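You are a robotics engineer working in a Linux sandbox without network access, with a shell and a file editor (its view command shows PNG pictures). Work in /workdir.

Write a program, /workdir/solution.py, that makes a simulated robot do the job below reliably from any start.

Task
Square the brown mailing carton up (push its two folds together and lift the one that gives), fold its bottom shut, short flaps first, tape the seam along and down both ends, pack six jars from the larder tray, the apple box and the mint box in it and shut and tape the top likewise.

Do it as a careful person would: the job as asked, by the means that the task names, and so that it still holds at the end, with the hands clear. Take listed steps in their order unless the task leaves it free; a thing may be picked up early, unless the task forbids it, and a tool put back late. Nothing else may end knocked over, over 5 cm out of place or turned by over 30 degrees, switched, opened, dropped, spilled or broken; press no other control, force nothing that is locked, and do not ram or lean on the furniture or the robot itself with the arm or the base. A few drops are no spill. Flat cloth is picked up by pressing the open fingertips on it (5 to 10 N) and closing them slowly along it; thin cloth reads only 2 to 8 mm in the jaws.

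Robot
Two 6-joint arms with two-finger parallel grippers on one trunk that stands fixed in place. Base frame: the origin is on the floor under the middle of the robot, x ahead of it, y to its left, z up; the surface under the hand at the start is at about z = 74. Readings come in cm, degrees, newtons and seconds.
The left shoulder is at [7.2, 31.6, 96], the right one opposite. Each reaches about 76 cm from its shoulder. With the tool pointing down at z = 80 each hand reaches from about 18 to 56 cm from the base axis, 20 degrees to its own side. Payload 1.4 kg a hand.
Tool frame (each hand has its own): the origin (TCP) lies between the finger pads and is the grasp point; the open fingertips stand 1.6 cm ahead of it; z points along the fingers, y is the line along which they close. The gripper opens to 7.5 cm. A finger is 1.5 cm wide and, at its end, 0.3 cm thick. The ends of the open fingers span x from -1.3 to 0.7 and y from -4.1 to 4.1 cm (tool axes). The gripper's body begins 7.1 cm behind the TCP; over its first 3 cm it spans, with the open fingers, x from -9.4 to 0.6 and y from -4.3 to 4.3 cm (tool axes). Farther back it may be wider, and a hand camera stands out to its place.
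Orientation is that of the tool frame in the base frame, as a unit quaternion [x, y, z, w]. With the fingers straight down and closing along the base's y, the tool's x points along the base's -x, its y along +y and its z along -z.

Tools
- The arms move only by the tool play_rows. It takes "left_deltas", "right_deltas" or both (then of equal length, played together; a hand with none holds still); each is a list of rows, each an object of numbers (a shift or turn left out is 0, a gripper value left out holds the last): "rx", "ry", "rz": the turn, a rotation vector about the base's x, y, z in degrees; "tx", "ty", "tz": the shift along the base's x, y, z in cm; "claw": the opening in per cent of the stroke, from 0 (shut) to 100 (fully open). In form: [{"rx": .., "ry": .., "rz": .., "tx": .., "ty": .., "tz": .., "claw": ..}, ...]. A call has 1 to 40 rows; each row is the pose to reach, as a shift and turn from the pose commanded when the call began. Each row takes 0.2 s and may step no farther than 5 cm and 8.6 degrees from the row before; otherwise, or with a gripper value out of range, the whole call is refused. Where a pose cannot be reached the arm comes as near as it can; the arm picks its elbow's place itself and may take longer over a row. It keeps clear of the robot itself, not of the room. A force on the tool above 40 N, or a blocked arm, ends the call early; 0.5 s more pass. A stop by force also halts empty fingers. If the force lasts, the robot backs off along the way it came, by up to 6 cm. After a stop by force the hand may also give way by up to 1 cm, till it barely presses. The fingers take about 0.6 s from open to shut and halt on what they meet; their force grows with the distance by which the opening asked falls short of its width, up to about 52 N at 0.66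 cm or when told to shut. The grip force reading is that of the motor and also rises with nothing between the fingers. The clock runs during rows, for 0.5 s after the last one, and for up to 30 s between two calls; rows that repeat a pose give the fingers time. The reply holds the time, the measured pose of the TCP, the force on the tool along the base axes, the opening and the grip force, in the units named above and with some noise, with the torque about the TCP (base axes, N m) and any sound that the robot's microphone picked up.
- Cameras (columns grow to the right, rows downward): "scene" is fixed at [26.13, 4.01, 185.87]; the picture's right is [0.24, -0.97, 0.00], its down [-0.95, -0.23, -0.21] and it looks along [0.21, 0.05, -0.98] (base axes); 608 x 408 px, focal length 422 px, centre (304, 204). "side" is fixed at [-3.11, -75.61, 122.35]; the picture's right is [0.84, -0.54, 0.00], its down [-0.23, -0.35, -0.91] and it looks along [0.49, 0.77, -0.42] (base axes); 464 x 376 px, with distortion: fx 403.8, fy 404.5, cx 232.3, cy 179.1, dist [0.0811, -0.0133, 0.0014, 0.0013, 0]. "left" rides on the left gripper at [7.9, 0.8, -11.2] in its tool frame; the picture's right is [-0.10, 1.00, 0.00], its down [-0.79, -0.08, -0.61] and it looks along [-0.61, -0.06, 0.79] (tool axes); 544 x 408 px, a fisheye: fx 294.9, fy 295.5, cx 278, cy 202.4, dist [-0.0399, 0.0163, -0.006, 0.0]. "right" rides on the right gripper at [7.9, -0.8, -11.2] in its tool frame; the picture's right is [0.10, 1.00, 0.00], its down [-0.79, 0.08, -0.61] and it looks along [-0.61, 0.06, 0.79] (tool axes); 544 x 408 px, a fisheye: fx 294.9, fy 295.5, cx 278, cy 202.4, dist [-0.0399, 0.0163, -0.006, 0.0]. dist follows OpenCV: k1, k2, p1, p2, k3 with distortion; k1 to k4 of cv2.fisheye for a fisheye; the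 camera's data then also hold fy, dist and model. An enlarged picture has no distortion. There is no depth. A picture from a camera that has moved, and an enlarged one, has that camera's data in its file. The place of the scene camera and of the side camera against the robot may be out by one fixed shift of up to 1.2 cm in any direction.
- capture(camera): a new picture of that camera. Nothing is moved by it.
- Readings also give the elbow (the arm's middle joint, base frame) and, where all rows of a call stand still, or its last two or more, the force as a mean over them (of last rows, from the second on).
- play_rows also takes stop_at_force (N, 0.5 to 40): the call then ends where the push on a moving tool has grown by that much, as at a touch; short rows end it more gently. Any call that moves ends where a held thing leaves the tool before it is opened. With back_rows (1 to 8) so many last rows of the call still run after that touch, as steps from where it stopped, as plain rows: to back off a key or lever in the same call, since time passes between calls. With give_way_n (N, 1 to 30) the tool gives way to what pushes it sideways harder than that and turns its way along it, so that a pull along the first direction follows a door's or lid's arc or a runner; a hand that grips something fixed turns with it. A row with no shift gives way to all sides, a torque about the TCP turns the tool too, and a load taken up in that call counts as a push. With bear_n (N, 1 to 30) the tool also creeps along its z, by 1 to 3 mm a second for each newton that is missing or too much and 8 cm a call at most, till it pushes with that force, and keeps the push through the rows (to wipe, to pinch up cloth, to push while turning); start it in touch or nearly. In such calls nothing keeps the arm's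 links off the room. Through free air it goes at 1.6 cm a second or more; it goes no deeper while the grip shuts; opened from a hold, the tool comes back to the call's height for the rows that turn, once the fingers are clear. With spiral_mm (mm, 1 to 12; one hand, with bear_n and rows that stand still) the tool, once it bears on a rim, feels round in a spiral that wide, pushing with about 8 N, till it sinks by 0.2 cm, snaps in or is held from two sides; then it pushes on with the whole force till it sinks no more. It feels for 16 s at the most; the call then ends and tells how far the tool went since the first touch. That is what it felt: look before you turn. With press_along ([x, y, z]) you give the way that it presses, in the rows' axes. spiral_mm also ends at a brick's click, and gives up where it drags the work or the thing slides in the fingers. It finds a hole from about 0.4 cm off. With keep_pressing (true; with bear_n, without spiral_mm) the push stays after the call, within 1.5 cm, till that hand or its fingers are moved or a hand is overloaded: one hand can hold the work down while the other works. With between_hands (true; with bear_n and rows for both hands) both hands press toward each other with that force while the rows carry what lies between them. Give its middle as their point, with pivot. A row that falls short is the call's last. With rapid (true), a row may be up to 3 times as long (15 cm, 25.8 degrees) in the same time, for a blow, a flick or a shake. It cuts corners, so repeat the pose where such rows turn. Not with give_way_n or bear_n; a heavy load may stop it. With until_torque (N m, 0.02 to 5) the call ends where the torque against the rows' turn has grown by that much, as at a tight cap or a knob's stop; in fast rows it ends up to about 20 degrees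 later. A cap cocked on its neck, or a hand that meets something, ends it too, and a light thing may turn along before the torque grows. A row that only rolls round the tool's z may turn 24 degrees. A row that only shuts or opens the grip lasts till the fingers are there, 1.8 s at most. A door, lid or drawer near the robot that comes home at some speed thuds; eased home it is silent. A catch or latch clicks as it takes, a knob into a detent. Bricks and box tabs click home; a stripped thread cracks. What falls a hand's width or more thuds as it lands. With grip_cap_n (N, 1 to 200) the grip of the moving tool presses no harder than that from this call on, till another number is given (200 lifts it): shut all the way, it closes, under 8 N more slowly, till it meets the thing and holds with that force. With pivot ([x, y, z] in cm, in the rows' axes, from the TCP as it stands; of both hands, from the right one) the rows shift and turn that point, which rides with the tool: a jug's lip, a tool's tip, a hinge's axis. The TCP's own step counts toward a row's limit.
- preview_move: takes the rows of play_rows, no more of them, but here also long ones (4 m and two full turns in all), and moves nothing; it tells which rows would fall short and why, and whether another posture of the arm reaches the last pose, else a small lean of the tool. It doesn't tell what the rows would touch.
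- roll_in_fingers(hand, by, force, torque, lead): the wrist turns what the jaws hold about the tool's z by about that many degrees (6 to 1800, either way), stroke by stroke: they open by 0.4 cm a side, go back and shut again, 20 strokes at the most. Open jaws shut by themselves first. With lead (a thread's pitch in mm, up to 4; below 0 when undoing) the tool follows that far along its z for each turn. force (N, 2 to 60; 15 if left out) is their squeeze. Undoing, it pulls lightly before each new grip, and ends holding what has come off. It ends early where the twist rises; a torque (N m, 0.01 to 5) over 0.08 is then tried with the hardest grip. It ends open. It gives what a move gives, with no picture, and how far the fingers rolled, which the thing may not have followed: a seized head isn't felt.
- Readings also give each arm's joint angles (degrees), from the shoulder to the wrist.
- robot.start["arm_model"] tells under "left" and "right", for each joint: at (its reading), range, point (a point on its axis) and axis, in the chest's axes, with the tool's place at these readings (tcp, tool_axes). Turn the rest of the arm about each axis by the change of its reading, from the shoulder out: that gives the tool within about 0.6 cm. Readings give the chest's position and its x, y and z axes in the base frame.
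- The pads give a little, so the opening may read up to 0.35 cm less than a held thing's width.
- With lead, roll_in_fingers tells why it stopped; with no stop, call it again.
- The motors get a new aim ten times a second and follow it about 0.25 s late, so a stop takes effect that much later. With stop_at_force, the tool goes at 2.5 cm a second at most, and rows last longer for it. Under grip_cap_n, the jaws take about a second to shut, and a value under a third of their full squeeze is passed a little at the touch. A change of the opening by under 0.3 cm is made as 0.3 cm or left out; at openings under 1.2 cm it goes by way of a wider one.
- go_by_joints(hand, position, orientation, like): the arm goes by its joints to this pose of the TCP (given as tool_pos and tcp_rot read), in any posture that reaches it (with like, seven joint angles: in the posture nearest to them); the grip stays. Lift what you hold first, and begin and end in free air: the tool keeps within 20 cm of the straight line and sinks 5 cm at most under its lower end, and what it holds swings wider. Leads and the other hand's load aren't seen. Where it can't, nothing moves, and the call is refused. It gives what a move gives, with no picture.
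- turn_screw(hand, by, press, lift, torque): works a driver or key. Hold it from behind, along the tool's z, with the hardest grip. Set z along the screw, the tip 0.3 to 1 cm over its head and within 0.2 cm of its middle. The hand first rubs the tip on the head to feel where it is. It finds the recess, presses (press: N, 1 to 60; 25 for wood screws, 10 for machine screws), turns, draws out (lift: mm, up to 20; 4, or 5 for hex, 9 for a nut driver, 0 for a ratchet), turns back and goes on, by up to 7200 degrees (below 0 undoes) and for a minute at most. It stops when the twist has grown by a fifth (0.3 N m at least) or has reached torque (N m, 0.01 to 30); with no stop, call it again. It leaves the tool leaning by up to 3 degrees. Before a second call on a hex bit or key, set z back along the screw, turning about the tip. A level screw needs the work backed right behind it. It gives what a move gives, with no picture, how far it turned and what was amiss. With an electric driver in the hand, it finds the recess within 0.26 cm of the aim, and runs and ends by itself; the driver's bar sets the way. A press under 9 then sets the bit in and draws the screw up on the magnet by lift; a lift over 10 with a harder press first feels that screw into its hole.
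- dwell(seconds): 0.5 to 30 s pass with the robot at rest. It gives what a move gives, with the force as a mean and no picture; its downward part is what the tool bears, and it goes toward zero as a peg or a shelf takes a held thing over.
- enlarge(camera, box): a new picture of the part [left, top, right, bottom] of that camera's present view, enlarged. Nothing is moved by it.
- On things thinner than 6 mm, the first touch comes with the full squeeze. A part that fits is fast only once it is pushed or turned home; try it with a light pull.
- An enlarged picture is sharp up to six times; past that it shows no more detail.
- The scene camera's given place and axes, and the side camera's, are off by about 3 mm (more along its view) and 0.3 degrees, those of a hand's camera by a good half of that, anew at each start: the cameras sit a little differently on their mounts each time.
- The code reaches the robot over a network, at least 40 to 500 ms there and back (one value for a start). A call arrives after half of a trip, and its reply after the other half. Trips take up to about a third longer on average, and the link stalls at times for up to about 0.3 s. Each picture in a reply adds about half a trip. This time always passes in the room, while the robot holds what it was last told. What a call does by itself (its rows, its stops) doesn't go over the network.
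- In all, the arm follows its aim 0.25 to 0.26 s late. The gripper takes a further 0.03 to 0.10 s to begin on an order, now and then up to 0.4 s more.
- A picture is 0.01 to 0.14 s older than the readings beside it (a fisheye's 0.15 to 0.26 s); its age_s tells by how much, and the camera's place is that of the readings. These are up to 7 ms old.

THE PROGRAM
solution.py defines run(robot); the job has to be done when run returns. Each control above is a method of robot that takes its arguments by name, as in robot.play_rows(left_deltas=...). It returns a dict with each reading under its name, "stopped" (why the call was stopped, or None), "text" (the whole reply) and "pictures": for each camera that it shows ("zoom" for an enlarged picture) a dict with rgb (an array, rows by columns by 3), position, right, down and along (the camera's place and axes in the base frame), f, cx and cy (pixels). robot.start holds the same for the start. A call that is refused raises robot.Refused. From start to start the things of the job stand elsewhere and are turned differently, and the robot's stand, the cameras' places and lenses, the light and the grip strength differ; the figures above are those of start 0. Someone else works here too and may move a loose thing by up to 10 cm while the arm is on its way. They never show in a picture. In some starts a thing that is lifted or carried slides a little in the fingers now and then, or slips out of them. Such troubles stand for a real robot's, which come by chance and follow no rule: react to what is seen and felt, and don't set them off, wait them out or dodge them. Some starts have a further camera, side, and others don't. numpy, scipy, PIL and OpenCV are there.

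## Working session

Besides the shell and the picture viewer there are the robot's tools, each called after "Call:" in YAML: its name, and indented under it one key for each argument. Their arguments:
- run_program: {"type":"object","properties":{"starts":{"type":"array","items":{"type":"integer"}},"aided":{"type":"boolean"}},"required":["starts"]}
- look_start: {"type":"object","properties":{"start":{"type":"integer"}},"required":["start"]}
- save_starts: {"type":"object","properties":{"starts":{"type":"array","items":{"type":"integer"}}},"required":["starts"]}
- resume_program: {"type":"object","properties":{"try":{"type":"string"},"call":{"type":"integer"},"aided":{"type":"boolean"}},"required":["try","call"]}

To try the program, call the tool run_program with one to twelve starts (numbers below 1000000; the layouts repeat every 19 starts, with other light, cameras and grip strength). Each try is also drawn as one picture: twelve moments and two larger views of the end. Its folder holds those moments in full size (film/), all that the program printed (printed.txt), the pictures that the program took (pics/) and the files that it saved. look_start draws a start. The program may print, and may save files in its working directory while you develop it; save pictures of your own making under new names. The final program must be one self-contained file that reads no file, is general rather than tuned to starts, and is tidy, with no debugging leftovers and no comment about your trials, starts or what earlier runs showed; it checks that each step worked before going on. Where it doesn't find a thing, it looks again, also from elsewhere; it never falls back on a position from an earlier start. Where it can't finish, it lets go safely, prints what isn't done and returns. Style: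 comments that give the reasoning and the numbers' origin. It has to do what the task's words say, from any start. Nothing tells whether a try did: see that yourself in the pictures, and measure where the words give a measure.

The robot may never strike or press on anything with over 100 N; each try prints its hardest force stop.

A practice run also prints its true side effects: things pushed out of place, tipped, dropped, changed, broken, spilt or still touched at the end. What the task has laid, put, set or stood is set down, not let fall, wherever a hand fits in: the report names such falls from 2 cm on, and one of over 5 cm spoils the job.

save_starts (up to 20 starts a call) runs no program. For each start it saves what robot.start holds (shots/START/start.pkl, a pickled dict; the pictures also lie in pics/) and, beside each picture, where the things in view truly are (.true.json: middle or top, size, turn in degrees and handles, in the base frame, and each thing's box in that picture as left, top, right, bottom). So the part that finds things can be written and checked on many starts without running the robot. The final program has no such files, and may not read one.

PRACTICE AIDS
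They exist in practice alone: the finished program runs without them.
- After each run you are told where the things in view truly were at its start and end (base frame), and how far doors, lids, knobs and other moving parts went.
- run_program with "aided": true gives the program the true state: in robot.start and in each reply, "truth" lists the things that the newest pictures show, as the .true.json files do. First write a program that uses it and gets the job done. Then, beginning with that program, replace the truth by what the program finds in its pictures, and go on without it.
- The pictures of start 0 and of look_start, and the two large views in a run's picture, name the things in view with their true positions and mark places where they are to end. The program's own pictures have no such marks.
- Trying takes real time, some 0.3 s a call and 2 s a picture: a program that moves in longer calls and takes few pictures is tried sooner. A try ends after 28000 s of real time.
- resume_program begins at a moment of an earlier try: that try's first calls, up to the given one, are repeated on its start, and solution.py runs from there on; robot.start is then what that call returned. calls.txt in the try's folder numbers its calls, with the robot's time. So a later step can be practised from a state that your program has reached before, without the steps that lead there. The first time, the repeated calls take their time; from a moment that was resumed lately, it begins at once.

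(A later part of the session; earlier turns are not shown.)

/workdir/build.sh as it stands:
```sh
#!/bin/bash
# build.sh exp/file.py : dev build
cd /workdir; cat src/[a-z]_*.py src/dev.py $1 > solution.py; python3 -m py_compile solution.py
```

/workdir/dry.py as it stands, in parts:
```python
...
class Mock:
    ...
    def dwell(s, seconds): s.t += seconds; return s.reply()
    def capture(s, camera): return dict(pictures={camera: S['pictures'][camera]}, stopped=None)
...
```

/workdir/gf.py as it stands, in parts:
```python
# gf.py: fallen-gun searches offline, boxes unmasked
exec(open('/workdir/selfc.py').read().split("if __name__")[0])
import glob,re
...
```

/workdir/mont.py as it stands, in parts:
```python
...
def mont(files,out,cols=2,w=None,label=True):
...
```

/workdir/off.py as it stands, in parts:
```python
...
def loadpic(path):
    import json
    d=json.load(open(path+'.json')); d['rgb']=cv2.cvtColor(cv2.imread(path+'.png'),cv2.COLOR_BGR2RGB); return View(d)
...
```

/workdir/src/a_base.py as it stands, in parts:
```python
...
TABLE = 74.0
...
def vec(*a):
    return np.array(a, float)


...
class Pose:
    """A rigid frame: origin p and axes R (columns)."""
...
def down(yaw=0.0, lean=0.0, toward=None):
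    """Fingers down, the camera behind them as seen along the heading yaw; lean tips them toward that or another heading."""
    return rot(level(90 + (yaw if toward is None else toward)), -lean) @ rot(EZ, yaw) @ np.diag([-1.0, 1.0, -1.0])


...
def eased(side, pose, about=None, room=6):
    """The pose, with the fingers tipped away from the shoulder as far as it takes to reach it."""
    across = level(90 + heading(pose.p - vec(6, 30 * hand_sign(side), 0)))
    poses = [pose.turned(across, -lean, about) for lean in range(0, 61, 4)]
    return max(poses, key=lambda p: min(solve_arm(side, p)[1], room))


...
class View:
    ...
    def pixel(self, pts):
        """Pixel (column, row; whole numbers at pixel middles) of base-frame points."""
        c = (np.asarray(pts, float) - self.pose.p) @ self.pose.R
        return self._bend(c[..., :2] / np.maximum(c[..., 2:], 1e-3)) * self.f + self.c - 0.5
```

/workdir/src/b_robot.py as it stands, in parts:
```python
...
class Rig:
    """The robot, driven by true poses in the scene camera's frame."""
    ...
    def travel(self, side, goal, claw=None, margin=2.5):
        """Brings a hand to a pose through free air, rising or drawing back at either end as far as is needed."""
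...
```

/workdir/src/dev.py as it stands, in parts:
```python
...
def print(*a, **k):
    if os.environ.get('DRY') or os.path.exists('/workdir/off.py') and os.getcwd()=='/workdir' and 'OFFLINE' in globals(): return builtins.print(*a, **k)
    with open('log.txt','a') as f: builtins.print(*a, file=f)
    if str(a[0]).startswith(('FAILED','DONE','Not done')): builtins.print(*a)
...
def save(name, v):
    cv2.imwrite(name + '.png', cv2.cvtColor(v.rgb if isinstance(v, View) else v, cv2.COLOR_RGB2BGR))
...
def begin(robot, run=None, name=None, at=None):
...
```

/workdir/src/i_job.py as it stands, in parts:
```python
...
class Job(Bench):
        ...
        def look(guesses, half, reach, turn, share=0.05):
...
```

View /workdir/runs/105_start284/film.png

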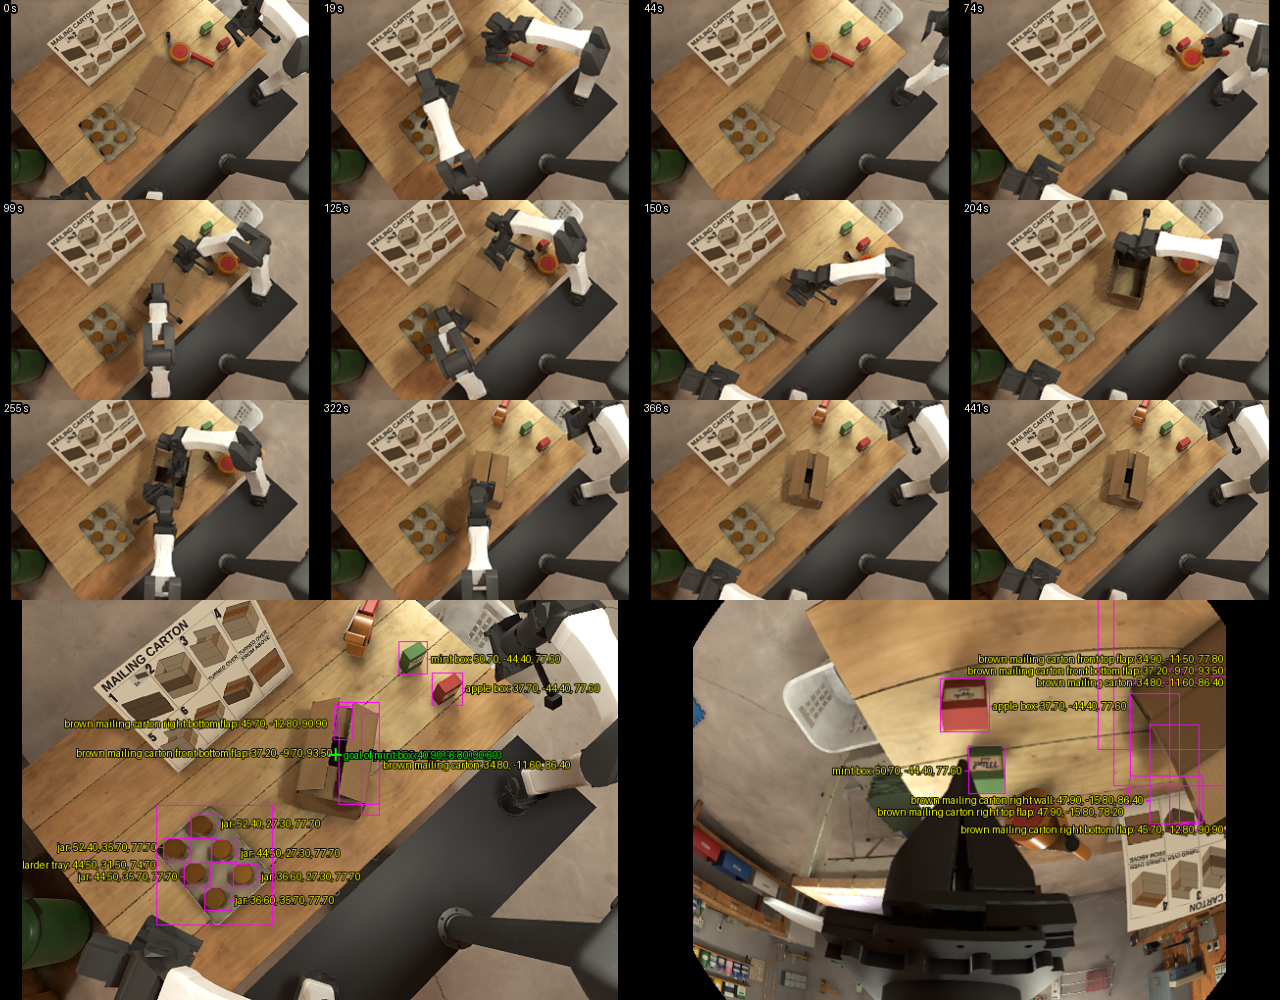

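View /workdir/ends.png

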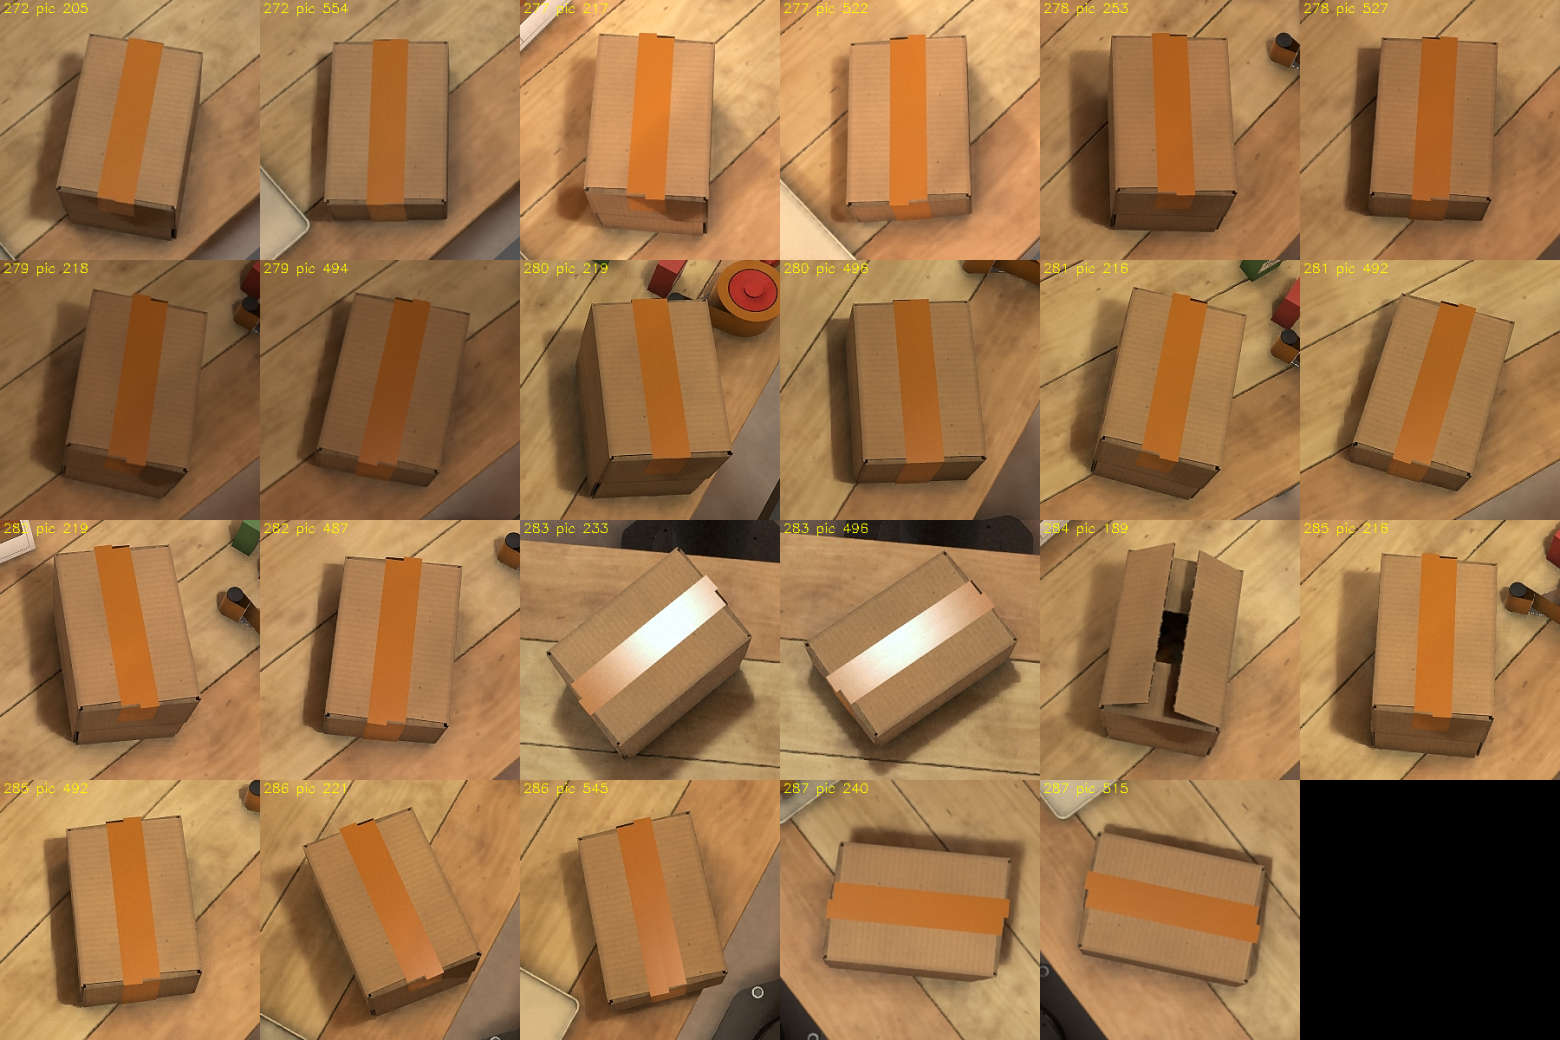

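```bash
cd /workdir && ls runs/105_start284/pics | grep png | tail -40 | tr '\n' ' '; ls runs/105_start284/film; cat mont.py; sed -n 220,300p src/dev.py
```

```text
121_zoom.png 124_zoom.png 130_zoom.png 132_zoom.png 138_zoom.png 141_zoom.png 145_zoom.png 151_zoom.png 154_zoom.png 162_zoom.png 167_zoom.png 172_right.png 179_zoom.png 180_right.png 189_zoom.png 192_scene.png 193_zoom.png 194_zoom.png 195_zoom.png 196_zoom.png 197_scene.png 198_zoom.png 199_zoom.png 200_zoom.png 201_zoom.png 202_scene.png 203_zoom.png 204_zoom.png 205_zoom.png 206_zoom.png 209_zoom.png 210_zoom.png 212_zoom.png 213_zoom.png 214_zoom.png 216_zoom.png 217_zoom.png 218_zoom.png 220_zoom.png 221_zoom.png 00_0s.png
01_19s.png
02_44s.png
03_74s.png
04_99s.png
05_125s.png
06_150s.png
07_204s.png
08_255s.png
09_322s.png
10_366s.png
11_441s.png
import sys,cv2,numpy as np
def mont(files,out,cols=2,w=None,label=True):
    ims=[cv2.imread(f) if isinstance(f,str) else f for f in files]
    if w: ims=[cv2.resize(i,(w,int(i.shape[0]*w/i.shape[1])),interpolation=cv2.INTER_AREA if w<i.shape[1] else cv2.INTER_CUBIC) for i in ims]
    H=max(i.shape[0] for i in ims);W=max(i.shape[1] for i in ims)
    rows=(len(ims)+cols-1)//cols
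    o=np.zeros((rows*H,cols*W,3),np.uint8)
    for k,i in enumerate(ims):
        i=i.copy()
        if label and isinstance(files[k],str): cv2.putText(i,files[k].split('/')[-1][:-4],(3,14),0,0.5,(0,255,255),1)
        o[k//cols*H:k//cols*H+i.shape[0],k%cols*W:k%cols*W+i.shape[1]]=i
    cv2.imwrite(out,o)
if __name__=='__main__':
    a=sys.argv[1:]
    mont(a[3:],a[0],int(a[1]),int(a[2]) or None)
def _search2(self,thing,view,near,half,fallen=False):
    r=_search(self,thing,view,near,half,fallen); mid=vec(2.33,1.62,0) if isinstance(thing,Gun) else thing.middle
    t=tthing(self,thing,(r or thing.pose)(mid)) if AIDED[0] else None
    dump('find%03d'%NCALL[0],view,name=thing.name,near=near,half=half,things=self.things,true=t,off=self.off,corner=self.corner)
    _note(self,'search',thing.name,'F'*fallen,view.model or 'scene','NONE' if r is None else 'moved %s up %s'%((r(mid)-thing.pose(mid))[:2].round(1),r.R[2].round(1)),'' if t is None else '| true %s yaw %.0f tilt %s'%(np.round(t['centre']+self.off,1),t['yaw'],t.get('tilt'))+('' if r is None else ' err %s'%(r(mid)-t['centre']-self.off).round(1)))
    return r
Bench.search=_search2
_fhg=gun_sits_right
def gun_sits_right(view,gun):
    dump('held%03d'%NCALL[0],view,gun=gun); return _fhg(view,gun)
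_pack=Job.pack
def _pack2(self,side,names,slot):
    _pack(self,side,names,slot)
    if DRY or not AIDED[0]: return
    P=self.carton.pose; o=[(np.linalg.norm(P.inv()(t['centre']+self.off)[:2]-slot[:2]),P.inv()(t['centre']+self.off),t) for t in Rig.truth if t['name'] in ('jar',*BOXES)]
    if o: d,p,t=min(o,key=lambda e:e[0]); _note(self,'   true place off',p[:2]-slot[:2],'z',p[2],'tilt',t.get('tilt'))
Job.pack=_pack2
def stages(robot,first=0,last=99,run=None,fix=lambda job:0):
    AIDED[0]='truth' in robot.start
    job=begin(robot,run,str(first-1)) if run else begin(robot)
    fix(job); steps=job.steps()
    for k in range(first,min(last+1,len(steps))):
        print('=====',k,steps[k][0],'call',NCALL[0],'t %.0f'%Rig.time); t0=time.process_time(); STAGE[0]=k
        try: job.persist(steps[k][1])
        except Failed as e:
            print('FAILED',k,steps[k][0],e)
            if not DRY: snap(job.rig,vec(42,-4,82),half=30); job.give_up()
            return job
        if k==0 and not DRY:
            job.off=np.zeros(3)
            if AIDED[0]: job.off=job.flat.p-(tbox(robot.start['truth']+list(LAST.values()))@Pose((0,-7.55,0))).p
            print('corner',job.corner,'off',job.off,{n:(t.pose.p[:2].round(1).tolist(),round(heading(t.pose.R[:,0]))) for n,t in job.things.items() if isinstance(t,Thing)})
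        if k==1: print(*['%s (%.1f %.1f %.0f)'%(n,*p.p[:2],heading(p.R[:,0])) for n in ('flat','lane','standing','spot','upright','parking') for p in [getattr(job,n,None)] if p],'cpu %.0f'%(time.process_time()-t0))
        if not DRY: checkpoint(job,str(k))
    print('DONE up to',k); return job
STAGE=[0]
def find_ck(robot):
    """the newest checkpoint that this resumed start comes from"""
    import glob, re
    t=robot.start['time']; out=[]
    for f in glob.glob('/workdir/runs/*/printed.txt')+glob.glob('/workdir/runs/*/log.txt'):
        for m in re.finditer(r'CHECKPOINT (\d+) call (\d+) time ([\d.]+)',open(f).read()):
            run=f.split('/')[-2]
            if abs(float(m[3])-t)<3:
                A=pickle.load(open('/workdir/runs/%s/ck_%s.pkl'%(run,m[1]),'rb'))[1][2]['rig'][2]['arms']
                out.append((round(abs(float(m[3])-t)+sum(np.linalg.norm(A[s][2]['read'][2]['p']-robot.start[s+'_tool_pos']) for s in SIDES),2),-int(run[:3]),run,int(m[1])))
    print('RESUME',min(out)); return min(out)[2:]
def resume(robot,last=99,fix=lambda job:0):
    try:
        if robot.start['time']<1: return stages(robot,0,last)
        run,k=find_ck(robot); return stages(robot,k+1,last,run,fix)
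    except Exception as e:
        if DRY: raise
        import traceback; print(traceback.format_exc()); print('FAILED crash',repr(e))



def _ray(self, px):
    want = (np.asarray(px, float) + 0.5 - self.c) / self.f
    n = want
    if self.model == "fisheye":
        k, d = self.dist, np.linalg.norm(want, axis=-1, keepdims=True) + 1e-9
        t = d
        for _ in range(8):
            t = d / (1 + t * t * (k[0] + t * t * (k[1] + t * t * (k[2] + t * t * k[3]))))
        n = want / d * np.tan(np.minimum(t, 1.55))
    elif self.model:
        for _ in range(8):
            n = n + want - self._bend(n)
    return np.concatenate([n, np.ones_like(n[..., :1])], -1) @ self.pose.R.T

def _at_height(self, px, z):
    d = self.ray(px)
    return self.pose.p + d * ((z - self.pose.p[2]) / d[..., 2])[..., None]

View.ray,View.at_height=_ray,_at_height
```

```bash
cd /workdir && P=runs/105_start284/pics; python3 mont.py v.png 3 520 $P/179_zoom.png $P/180_right.png $P/189_zoom.png $P/192_scene.png $P/194_zoom.png $P/193_zoom.png; cat > exp/x.py <<'EOF'
def run(robot):
    job=begin(robot); rig=job.rig
    rig.travel("right", eased("right",Pose((58,-36,101),down(0))),100)
    v=rig.look("right"); save('r',v)
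    print('DONE',[t for t in Rig.truth if 'gun' in t['name'] or 'card' in t['name']])
EOF
./build.sh exp/x.py; sed -n '/^class Askew/,$p' src/c_things.py
```

```text
class Askew:
    """Any way for the gun to rest other than on its plate: on its roll, on its hub, or leaning on something."""
    COLOURS = ("grey", "red", "gold")
    CORNERS = np.vstack([solid for _, solid in GUN_PARTS])
    period = 360

    def __init__(self, R):
        self.pose = Pose((0, 0, -(self.CORNERS @ R[2]).min()), R)

    def borne_out(self, view, images, pose):
        """Draws the parts over each other: the area (square cm) that has the right colour, less that which has not."""
        parts = GUN_PARTS if pose.inv()(view.pose.p)[2] > 0 else GUN_PARTS[::-1]
        hulls = [cv2.convexHull(np.clip(view.pixel(pose(solid)), 0, images.shape[1::-1]).round().astype(np.int32)) for _, solid in parts]
        left, top, width, height = cv2.boundingRect(np.vstack(hulls))
        seen = images[top:top + height, left:left + width]
        drawn = np.zeros((height, width, 3), np.float32)
        for (colour, _), hull in zip(parts, hulls):
            cv2.fillConvexPoly(drawn, hull - (left, top), [float(c == colour) for c in self.COLOURS])
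        return np.vdot(seen, drawn[:seen.shape[0], :seen.shape[1]]) / cm_in_pixels(view, pose(HUB)) ** 2

    def sightings(self, view, near, half, floor, others, last, possible):
        """As for a Rest. One picture tells no height, so the lowest corner is taken to touch the floor."""
        shown = uncovered(view, others)
        likes = np.dstack([likeness(view, colour) for colour in self.COLOURS]) * shown[..., None]
        # The plate may mirror the wood, and glare on the tape looks grey: neither counts much against a pose.
        grey, red, gold = np.moveaxis(likes, -1, 0)
        images = np.float32(np.dstack([0.8 * grey - 0.1, 2 * red - 1, 2 * np.maximum(gold, 0.25 * grey) - 1]) * shown[..., None])

        def landed(point, R):
            """The gun with its hub seen at this point."""
            sight = point - view.pose.p
            return tip_at(point + sight / sight[2] * (floor - ((self.CORNERS - HUB) @ R[2]).min() - point[2]), R, HUB)

        def score(pose):
            """Even where it leans on something, its hub is hardly higher than on its roll."""
            return self.borne_out(view, images, pose) - 6 * max(pose(HUB)[2] - floor - ROLL_RADIUS - 1, 0)

        def fitted(pose):
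            def moved(v):
                return landed(pose(HUB) + vec(*v[:2], 0), from_rotvec(8 * v[2:]) @ pose.R)
            found = optimize.minimize(lambda v: -score(moved(v)), np.zeros(5), method="Nelder-Mead",
                                      options=dict(initial_simplex=np.eye(6, 5, -1), xatol=0.08, fatol=0.2))
            return moved(found.x)

        turns = [rot(EZ, yaw) @ rot(EY, pitch) @ rot(EX, roll)
                 for yaw in range(0, 360, 15) for pitch in (-25, 0, 25, 50) for roll in range(0, 360, 30)]
        points = [] if last else filter(possible, blobs(view, likes[..., 1:].max(-1), floor + 5, near, half, 3))
        guesses = sorted((landed(point, R) for point in points for R in turns), key=score)[-16:]
        fits = [climb(score, pose, 0.5)[0] for pose in last] + [fitted(fitted(guess)) for guess in guesses]
        if not fits:
            return []
        # Unless something props it up, it stands exactly on its roll.
        pose = max(fits, key=score)
        on_roll = max((climb(score, landed(pose(HUB), rot(EZ, heading(pose.R[:, 0])) @ R), 0.7)[0] for R in ON_ROLL), key=score)
        pose = on_roll if score(on_roll) > 0.85 * score(pose) else pose
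        Bench.note(None, "askew", round(score(pose)), pose(HUB).round(1), pose.R[2].round(2))
        # Seen edge on and with glare on the tape, the gun still makes 40 square cm; no other thing makes more than 10.
        return [(score(pose), pose)] if score(pose) > 25 and pose.R[2, 2] < LYING_FLAT else []


def gun_sits_right(view, gun):
    """Whether the dark ring round the held gun's hub shows where it should; half a centimetre there is one at the roller."""
    dark = np.minimum(cv2.morphologyEx(blur(log_colours(view.rgb.max(-1)), 1.0), cv2.MORPH_BLACKHAT, disc(7)), 0.8)
    circle, shift = ring(vec(5.8, 2.75, 2.17), 3.85, 72, 0)[:, :3], np.zeros(3)
    for half, pitch, soft in ((1.2, 0.15, 4), (0.2, 0.04, 1)):
        shifts = shift + lattice(-half * np.ones(3), half * np.ones(3), pitch)[:, :3]
        scores = pick(blur(dark, soft), view.pixel(gun(circle + shifts[:, None]))).mean(1)
        shift = shifts[scores.argmax()]
    Bench.note(None, "hub", shift, float(scores.max()))
    return scores.max() > 0.28 and np.abs(shift).max() < 0.55


def find_bench_edges(bench):
    """The x of the bench's front edge and the y of its right end: the floor is greyer than the wood."""
    wood = tints(bench)[1] > -0.14
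    edges = []
    for axis, band in ((0, np.abs(bench.points[..., 1]) < 45), (1, np.abs(bench.points[..., 0] - 55) < 14)):
        votes = np.where(band & bench.seen, np.where(wood, 1.0, -1.0), 0.0).sum(1 - axis)
        edges.append(np.take(bench.points, np.argmax(np.cumsum(votes)), axis)[0, axis])
    return edges
```

View /workdir/v.png

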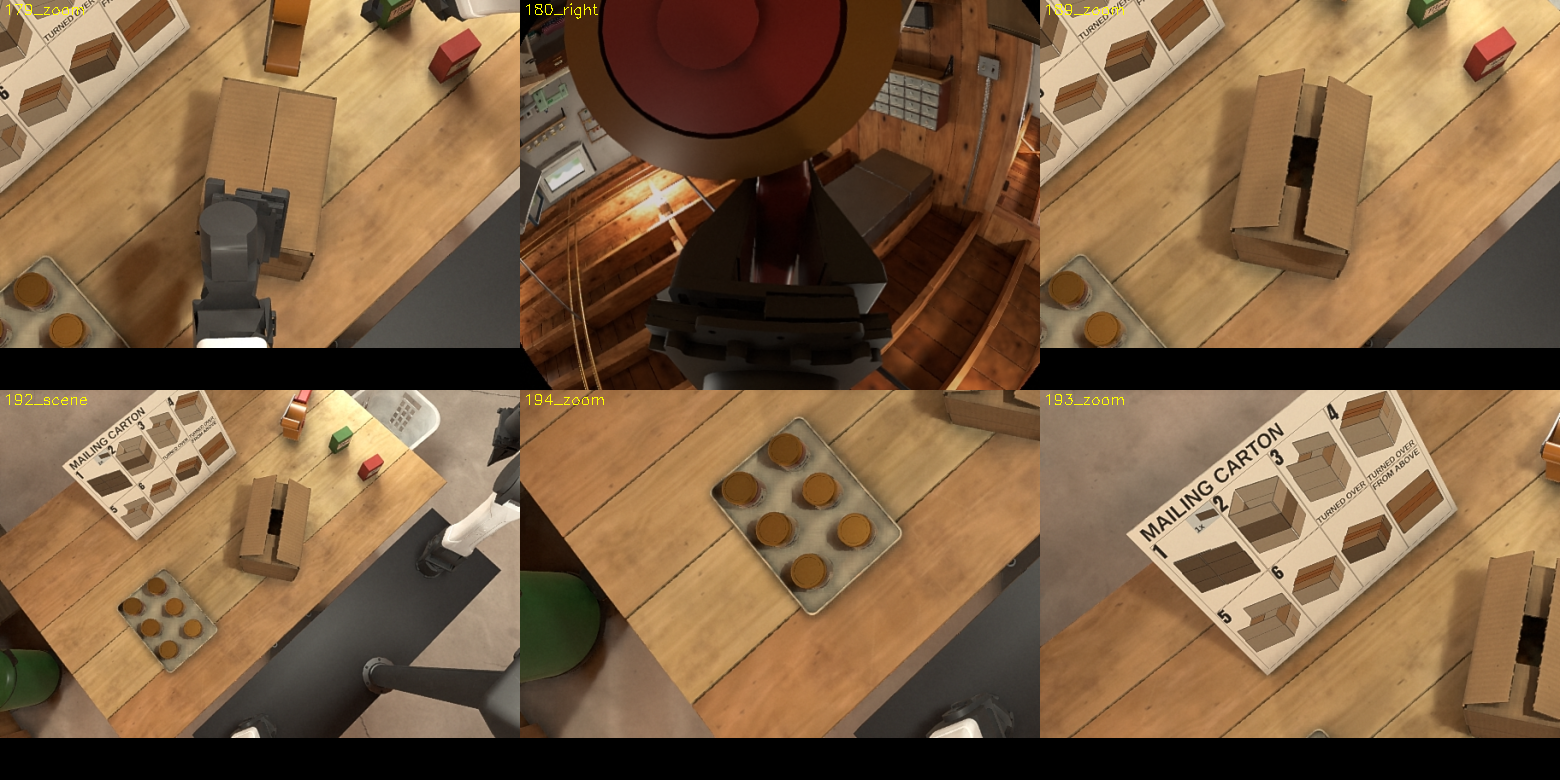

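Call:
resume_program:
  try: "105_start284"
  call: 176
  aided: true

```text
start 284: the program crashed; ended at 357 s after 0 calls; force stops 0; side effects: none; picture: runs/106_start284/film.png
truly, at the start (base frame, cm): brown mailing carton middle [39.3, 6.5, 74.2], turned -72.0 degrees; jar middle [36.6, 27.3, 77.7], turned -90.0 degrees; brown mailing carton inside top [35.3, 5.2, 81.8], turned -72.0 degrees; jar middle [36.6, 35.7, 77.7], turned -99.0 degrees; jar middle [52.4, 35.7, 77.7], turned -90.0 degrees; jar middle [44.5, 35.7, 77.7], turned -81.0 degrees; jar middle [44.5, 27.3, 77.7], turned -99.0 degrees; jar middle [52.4, 27.3, 77.7], turned -81.0 degrees; apple box middle [37.7, -44.4, 77.6], turned -100.0 degrees; mint box middle [50.7, -44.4, 77.6], turned -99.0 degrees; red tape gun middle [46.9, -25.9, 76.9], turned 18.0 degrees; brown mailing carton right bottom flap middle [37.2, -13.7, 74.4], turned to -0.0 degrees (shut 90.0, open 0.0); larder tray middle [44.5, 31.5, 74.7], turned -90.0 degrees; brown mailing carton back bottom flap middle [35.7, -10.5, 75.1], turned to 0.0 degrees (shut 90.0, open 0.0); brown mailing carton right wall middle [45.0, -11.2, 74.4], turned to 2.0 degrees (shut 90.0, open 0.0); brown mailing carton back wall middle [43.9, -7.8, 75.1], turned to 178.0 degrees (shut 90.0, open 0.0)
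truly, at the end (base frame, cm): brown mailing carton middle [34.8, -11.6, 86.4], turned -52.0 degrees; jar middle [36.6, 27.3, 77.7], turned -90.0 degrees; brown mailing carton inside top [40.9, -6.8, 90.6], turned -52.0 degrees; jar middle [36.6, 35.7, 77.7], turned -99.0 degrees; jar middle [52.4, 35.7, 77.7], turned -90.0 degrees; jar middle [44.5, 35.7, 77.7], turned -81.0 degrees; jar middle [44.5, 27.3, 77.7], turned -99.0 degrees; jar middle [52.4, 27.3, 77.7], turned -81.0 degrees; apple box middle [37.7, -44.4, 77.6], turned -100.0 degrees; mint box middle [50.7, -44.4, 77.6], turned -99.0 degrees; larder tray middle [44.5, 31.5, 74.7], turned -90.0 degrees; brown mailing carton front bottom flap middle [37.2, -9.7, 93.5], turned to 52.7 degrees (shut 90.0, open 0.0); brown mailing carton right bottom flap middle [45.7, -12.8, 90.9], turned to 88.6 degrees (shut 90.0, open 0.0); brown mailing carton right wall middle [47.9, -15.8, 86.4], turned to 87.9 degrees (shut 90.0, open 0.0); brown mailing carton front top flap middle [34.9, -11.5, 77.8], turned to 1.1 degrees (shut 90.0, open 0.0); brown mailing carton right top flap middle [47.9, -15.8, 78.2], turned to 0.9 degrees (shut 90.0, open 0.0)
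truly, parts that move: brown mailing carton right bottom flap turns from 90 (shut) to 0 (open) degrees: -0 at the start, -0 to 109 on the way, 88.6 at the end; brown mailing carton back bottom flap turns from 90 (shut) to 0 (open) degrees: 0 at the start, -12.3 to 90.3 on the way, 52.7 at the end; brown mailing carton right wall turns from 90 (shut) to 0 (open) degrees: 2 at the start, 2 to 135 on the way, 87.9 at the end; brown mailing carton back wall turns from 90 (shut) to 0 (open) degrees: 178 at the start, 45 to 178 on the way, 92.1 at the end; brown mailing carton left top flap turns from 90 (shut) to 0 (open) degrees: 0 at the start, 0 to 1.4 on the way, 1.3 at the end; brown mailing carton left wall turns from 90 (shut) to 0 (open) degrees: 2 at the start, 2 to 100.9 on the way, 87.9 at the end; brown mailing carton front top flap turns from 90 (shut) to 0 (open) degrees: 0 at the start, 0 to 1.3 on the way, 1.1 at the end; brown mailing carton back top flap turns from 90 (shut) to 0 (open) degrees: 0 at the start, 0 to 0.2 on the way, 0.2 at the end
Traceback (most recent call last):
  File "solution.py", line 3114, in run
    job=begin(robot); rig=job.rig
  File "solution.py", line 2905, in begin
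    job = Job(robot)
  File "solution.py", line 2153, in __init__
    Bench.__init__(self, robot)
    ~~~~~~~~~~~~~~^^^^^^^^^^^^^
  File "solution.py", line 1784, in __init__
    self.rig = Rig(robot)
               ~~~^^^^^^^
  File "solution.py", line 440, in __init__
    self.scene = View(robot.start["pictures"]["scene"])
                      ~~~~~~~~~~~~~~~~~~~~~~~^^^^^^^^^
KeyError: 'scene'
```

```bash
cd /workdir && cat > exp/x.py <<'EOF'
def run(robot):
    robot.start=dict(robot.dwell(seconds=0.5),pictures=robot.capture(camera='scene')['pictures'])
    job=begin(robot); rig=job.rig
    rig.travel("right", eased("right",Pose((58,-36,101),down(0))),100)
    v=rig.look("right"); save('r',v)
    print('DONE',[t for t in Rig.truth if 'gun' in t['name'] or 'card' in t['name']])
EOF
./build.sh exp/x.py
```

```text
(no output)
```

Call:
resume_program:
  try: "105_start284"
  call: 176
  aided: true

```text
start 284: the program ran to its end; ended at 362 s after 4 calls; force stops 0; side effects: none; picture: runs/107_start284/film.png
truly, at the start (base frame, cm): brown mailing carton middle [39.3, 6.5, 74.2], turned -72.0 degrees; jar middle [36.6, 27.3, 77.7], turned -90.0 degrees; brown mailing carton inside top [35.3, 5.2, 81.8], turned -72.0 degrees; jar middle [36.6, 35.7, 77.7], turned -99.0 degrees; jar middle [52.4, 35.7, 77.7], turned -90.0 degrees; jar middle [44.5, 35.7, 77.7], turned -81.0 degrees; jar middle [44.5, 27.3, 77.7], turned -99.0 degrees; jar middle [52.4, 27.3, 77.7], turned -81.0 degrees; apple box middle [37.7, -44.4, 77.6], turned -100.0 degrees; mint box middle [50.7, -44.4, 77.6], turned -99.0 degrees; red tape gun middle [46.9, -25.9, 76.9], turned 18.0 degrees; brown mailing carton right bottom flap middle [37.2, -13.7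, 74.4], turned to -0.0 degrees (shut 90.0, open 0.0); larder tray middle [44.5, 31.5, 74.7], turned -90.0 degrees; brown mailing carton back bottom flap middle [35.7, -10.5, 75.1], turned to 0.0 degrees (shut 90.0, open 0.0); brown mailing carton right wall middle [45.0, -11.2, 74.4], turned to 2.0 degrees (shut 90.0, open 0.0); brown mailing carton back wall middle [43.9, -7.8, 75.1], turned to 178.0 degrees (shut 90.0, open 0.0)
truly, at the end (base frame, cm): brown mailing carton middle [34.8, -11.6, 86.4], turned -52.0 degrees; jar middle [36.6, 27.3, 77.7], turned -90.0 degrees; brown mailing carton inside top [40.9, -6.8, 90.6], turned -52.0 degrees; jar middle [36.6, 35.7, 77.7], turned -99.0 degrees; jar middle [52.4, 35.7, 77.7], turned -90.0 degrees; jar middle [44.5, 35.7, 77.7], turned -81.0 degrees; jar middle [44.5, 27.3, 77.7], turned -99.0 degrees; jar middle [52.4, 27.3, 77.7], turned -81.0 degrees; apple box middle [37.7, -44.4, 77.6], turned -100.0 degrees; mint box middle [50.7, -44.4, 77.6], turned -99.0 degrees; red tape gun middle [66.4, -41.0, 78.9], turned 120.0 degrees; brown mailing carton right wall middle [47.9, -15.8, 86.4], turned to 87.9 degrees (shut 90.0, open 0.0); brown mailing carton right bottom flap middle [45.7, -12.8, 90.9], turned to 88.6 degrees (shut 90.0, open 0.0); brown mailing carton right top flap middle [47.9, -15.8, 78.2], turned to 0.9 degrees (shut 90.0, open 0.0); larder tray middle [44.5, 31.5, 74.7], turned -90.0 degrees; brown mailing carton front bottom flap middle [37.2, -9.7, 93.5], turned to 52.7 degrees (shut 90.0, open 0.0)
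truly, parts that move: brown mailing carton right bottom flap turns from 90 (shut) to 0 (open) degrees: -0 at the start, -0 to 88.6 on the way, 88.6 at the end; brown mailing carton back bottom flap turns from 90 (shut) to 0 (open) degrees: 0 at the start, 0 to 0 on the way, 0 at the end; brown mailing carton right wall turns from 90 (shut) to 0 (open) degrees: 2 at the start, 2 to 87.9 on the way, 87.9 at the end; brown mailing carton back wall turns from 90 (shut) to 0 (open) degrees: 178 at the start, 178 to 178 on the way, 178 at the end; brown mailing carton front bottom flap turns from 90 (shut) to 0 (open) degrees: 52.7 at the start, 52.7 to 52.7 on the way, 52.7 at the end; brown mailing carton front top flap turns from 90 (shut) to 0 (open) degrees: 1.1 at the start, 1.1 to 1.1 on the way, 1.1 at the end; brown mailing carton right top flap turns from 90 (shut) to 0 (open) degrees: 0.9 at the start, 0.9 to 0.9 on the way, 0.9 at the end
DONE [{'name': 'red tape gun', 'centre': [66.4, -41.0, 78.9], 'size': [30.7, 12.5, 5.8], 'yaw': 120.0, 'tilt': 90, 'foot_top_z': [67.6, 90.3], 'handles': [[71.0, -49.1, 77.2]]}]
```

```bash
cd /workdir && cat > /tmp/t4.py <<'EOF'
exec(open('/workdir/selfc.py').read().split("if __name__")[0])
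from mont import mont
LAY={0:(19,36.5),1:(29,21.5),2:(24,26.5),3:(24,26.5),4:(29,21.5),5:(29,41.5),6:(24,21.5),7:(19,26.5),11:(19,26.5),8:(14,26.5),9:(34,31.5),10:(19,31.5),18:(19,31.5),12:(19,36.5),16:(19,36.5),13:(24,36.5),14:(24,41.5),15:(24,41.5),17:(24,31.5)}
ims=[]
for n in range(19):
    v=loadpic('/workdir/shots/%d/pics/000_scene'%n); e,ty=LAY[n]; cy=ty-92
    im=v.rgb[...,::-1].copy()
    for y in range(0,131,10):
        p=v.pixel(vec(e+52,cy+y,TABLE)); cv2.circle(im,tuple(int(c) for c in p),2,(255,0,0),-1); cv2.putText(im,str(y),tuple(int(c) for c in p),0,0.4,(255,255,0),1)
    cv2.putText(im,str(n),(5,20),0,0.7,(0,255,255),2); ims.append(im)
mont(ims,'/workdir/v.png',4,480)
EOF
PYTHONPATH=/workdir python3 /tmp/t4.py; cp runs/107_start284/r.png v2.png
```

```text
Traceback (most recent call last):
  File "/tmp/t4.py", line 1, in <module>
    exec(open('/workdir/selfc.py').read().split("if __name__")[0])
    ~~~~^^^^^^^^^^^^^^^^^^^^^^^^^^^^^^^^^^^^^^^^^^^^^^^^^^^^^^^^^^
  File "<string>", line 1, in <module>
  File "<string>", line 3, in <module>
  File "<string>", line 14, in <module>
ModuleNotFoundError: No module named 'cv2'
```

View /workdir/v.png

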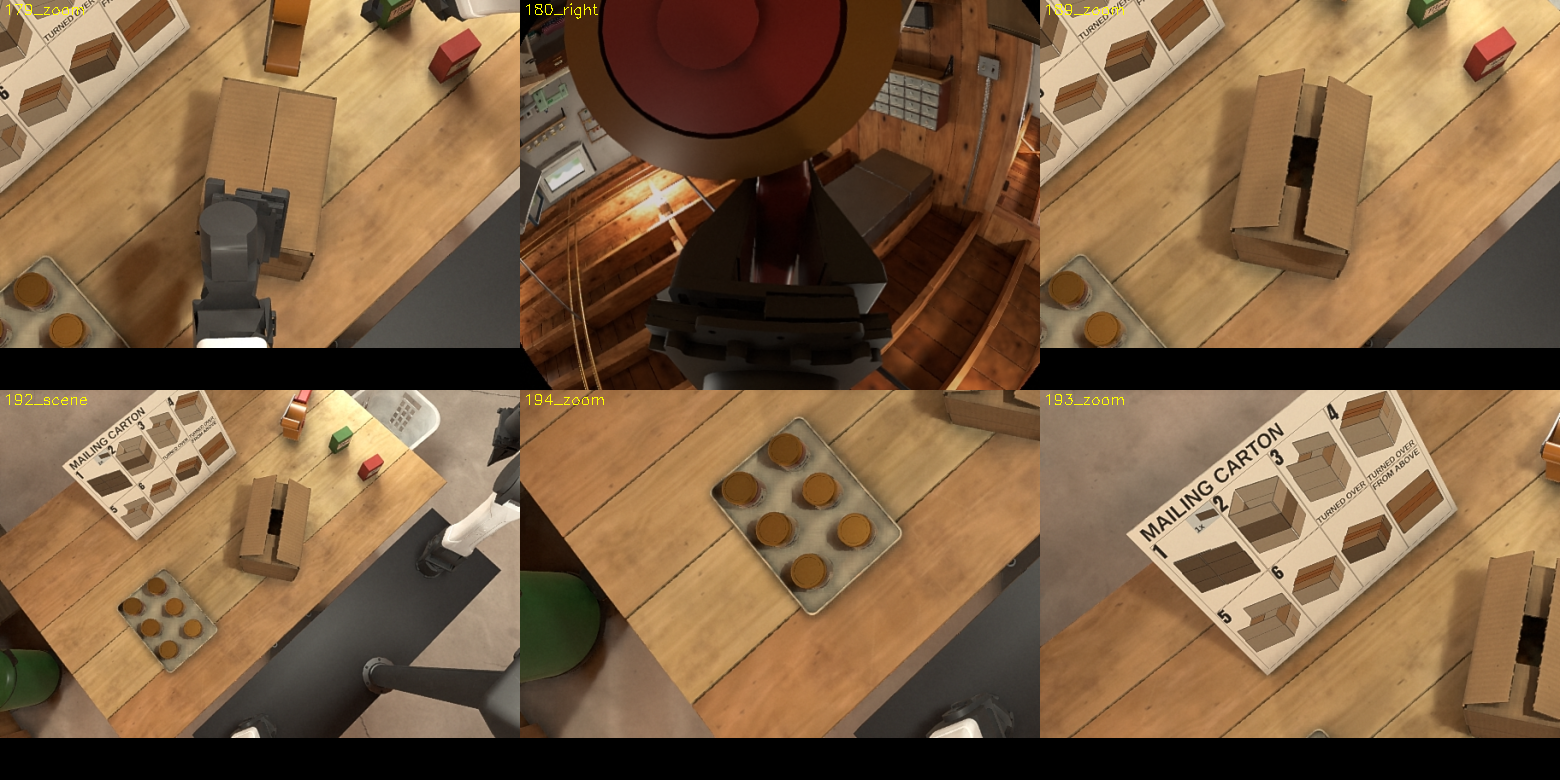

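```bash
cd /workdir && cp /tmp/t4.py t4.py && python3 t4.py
```

```text
(no output)
```

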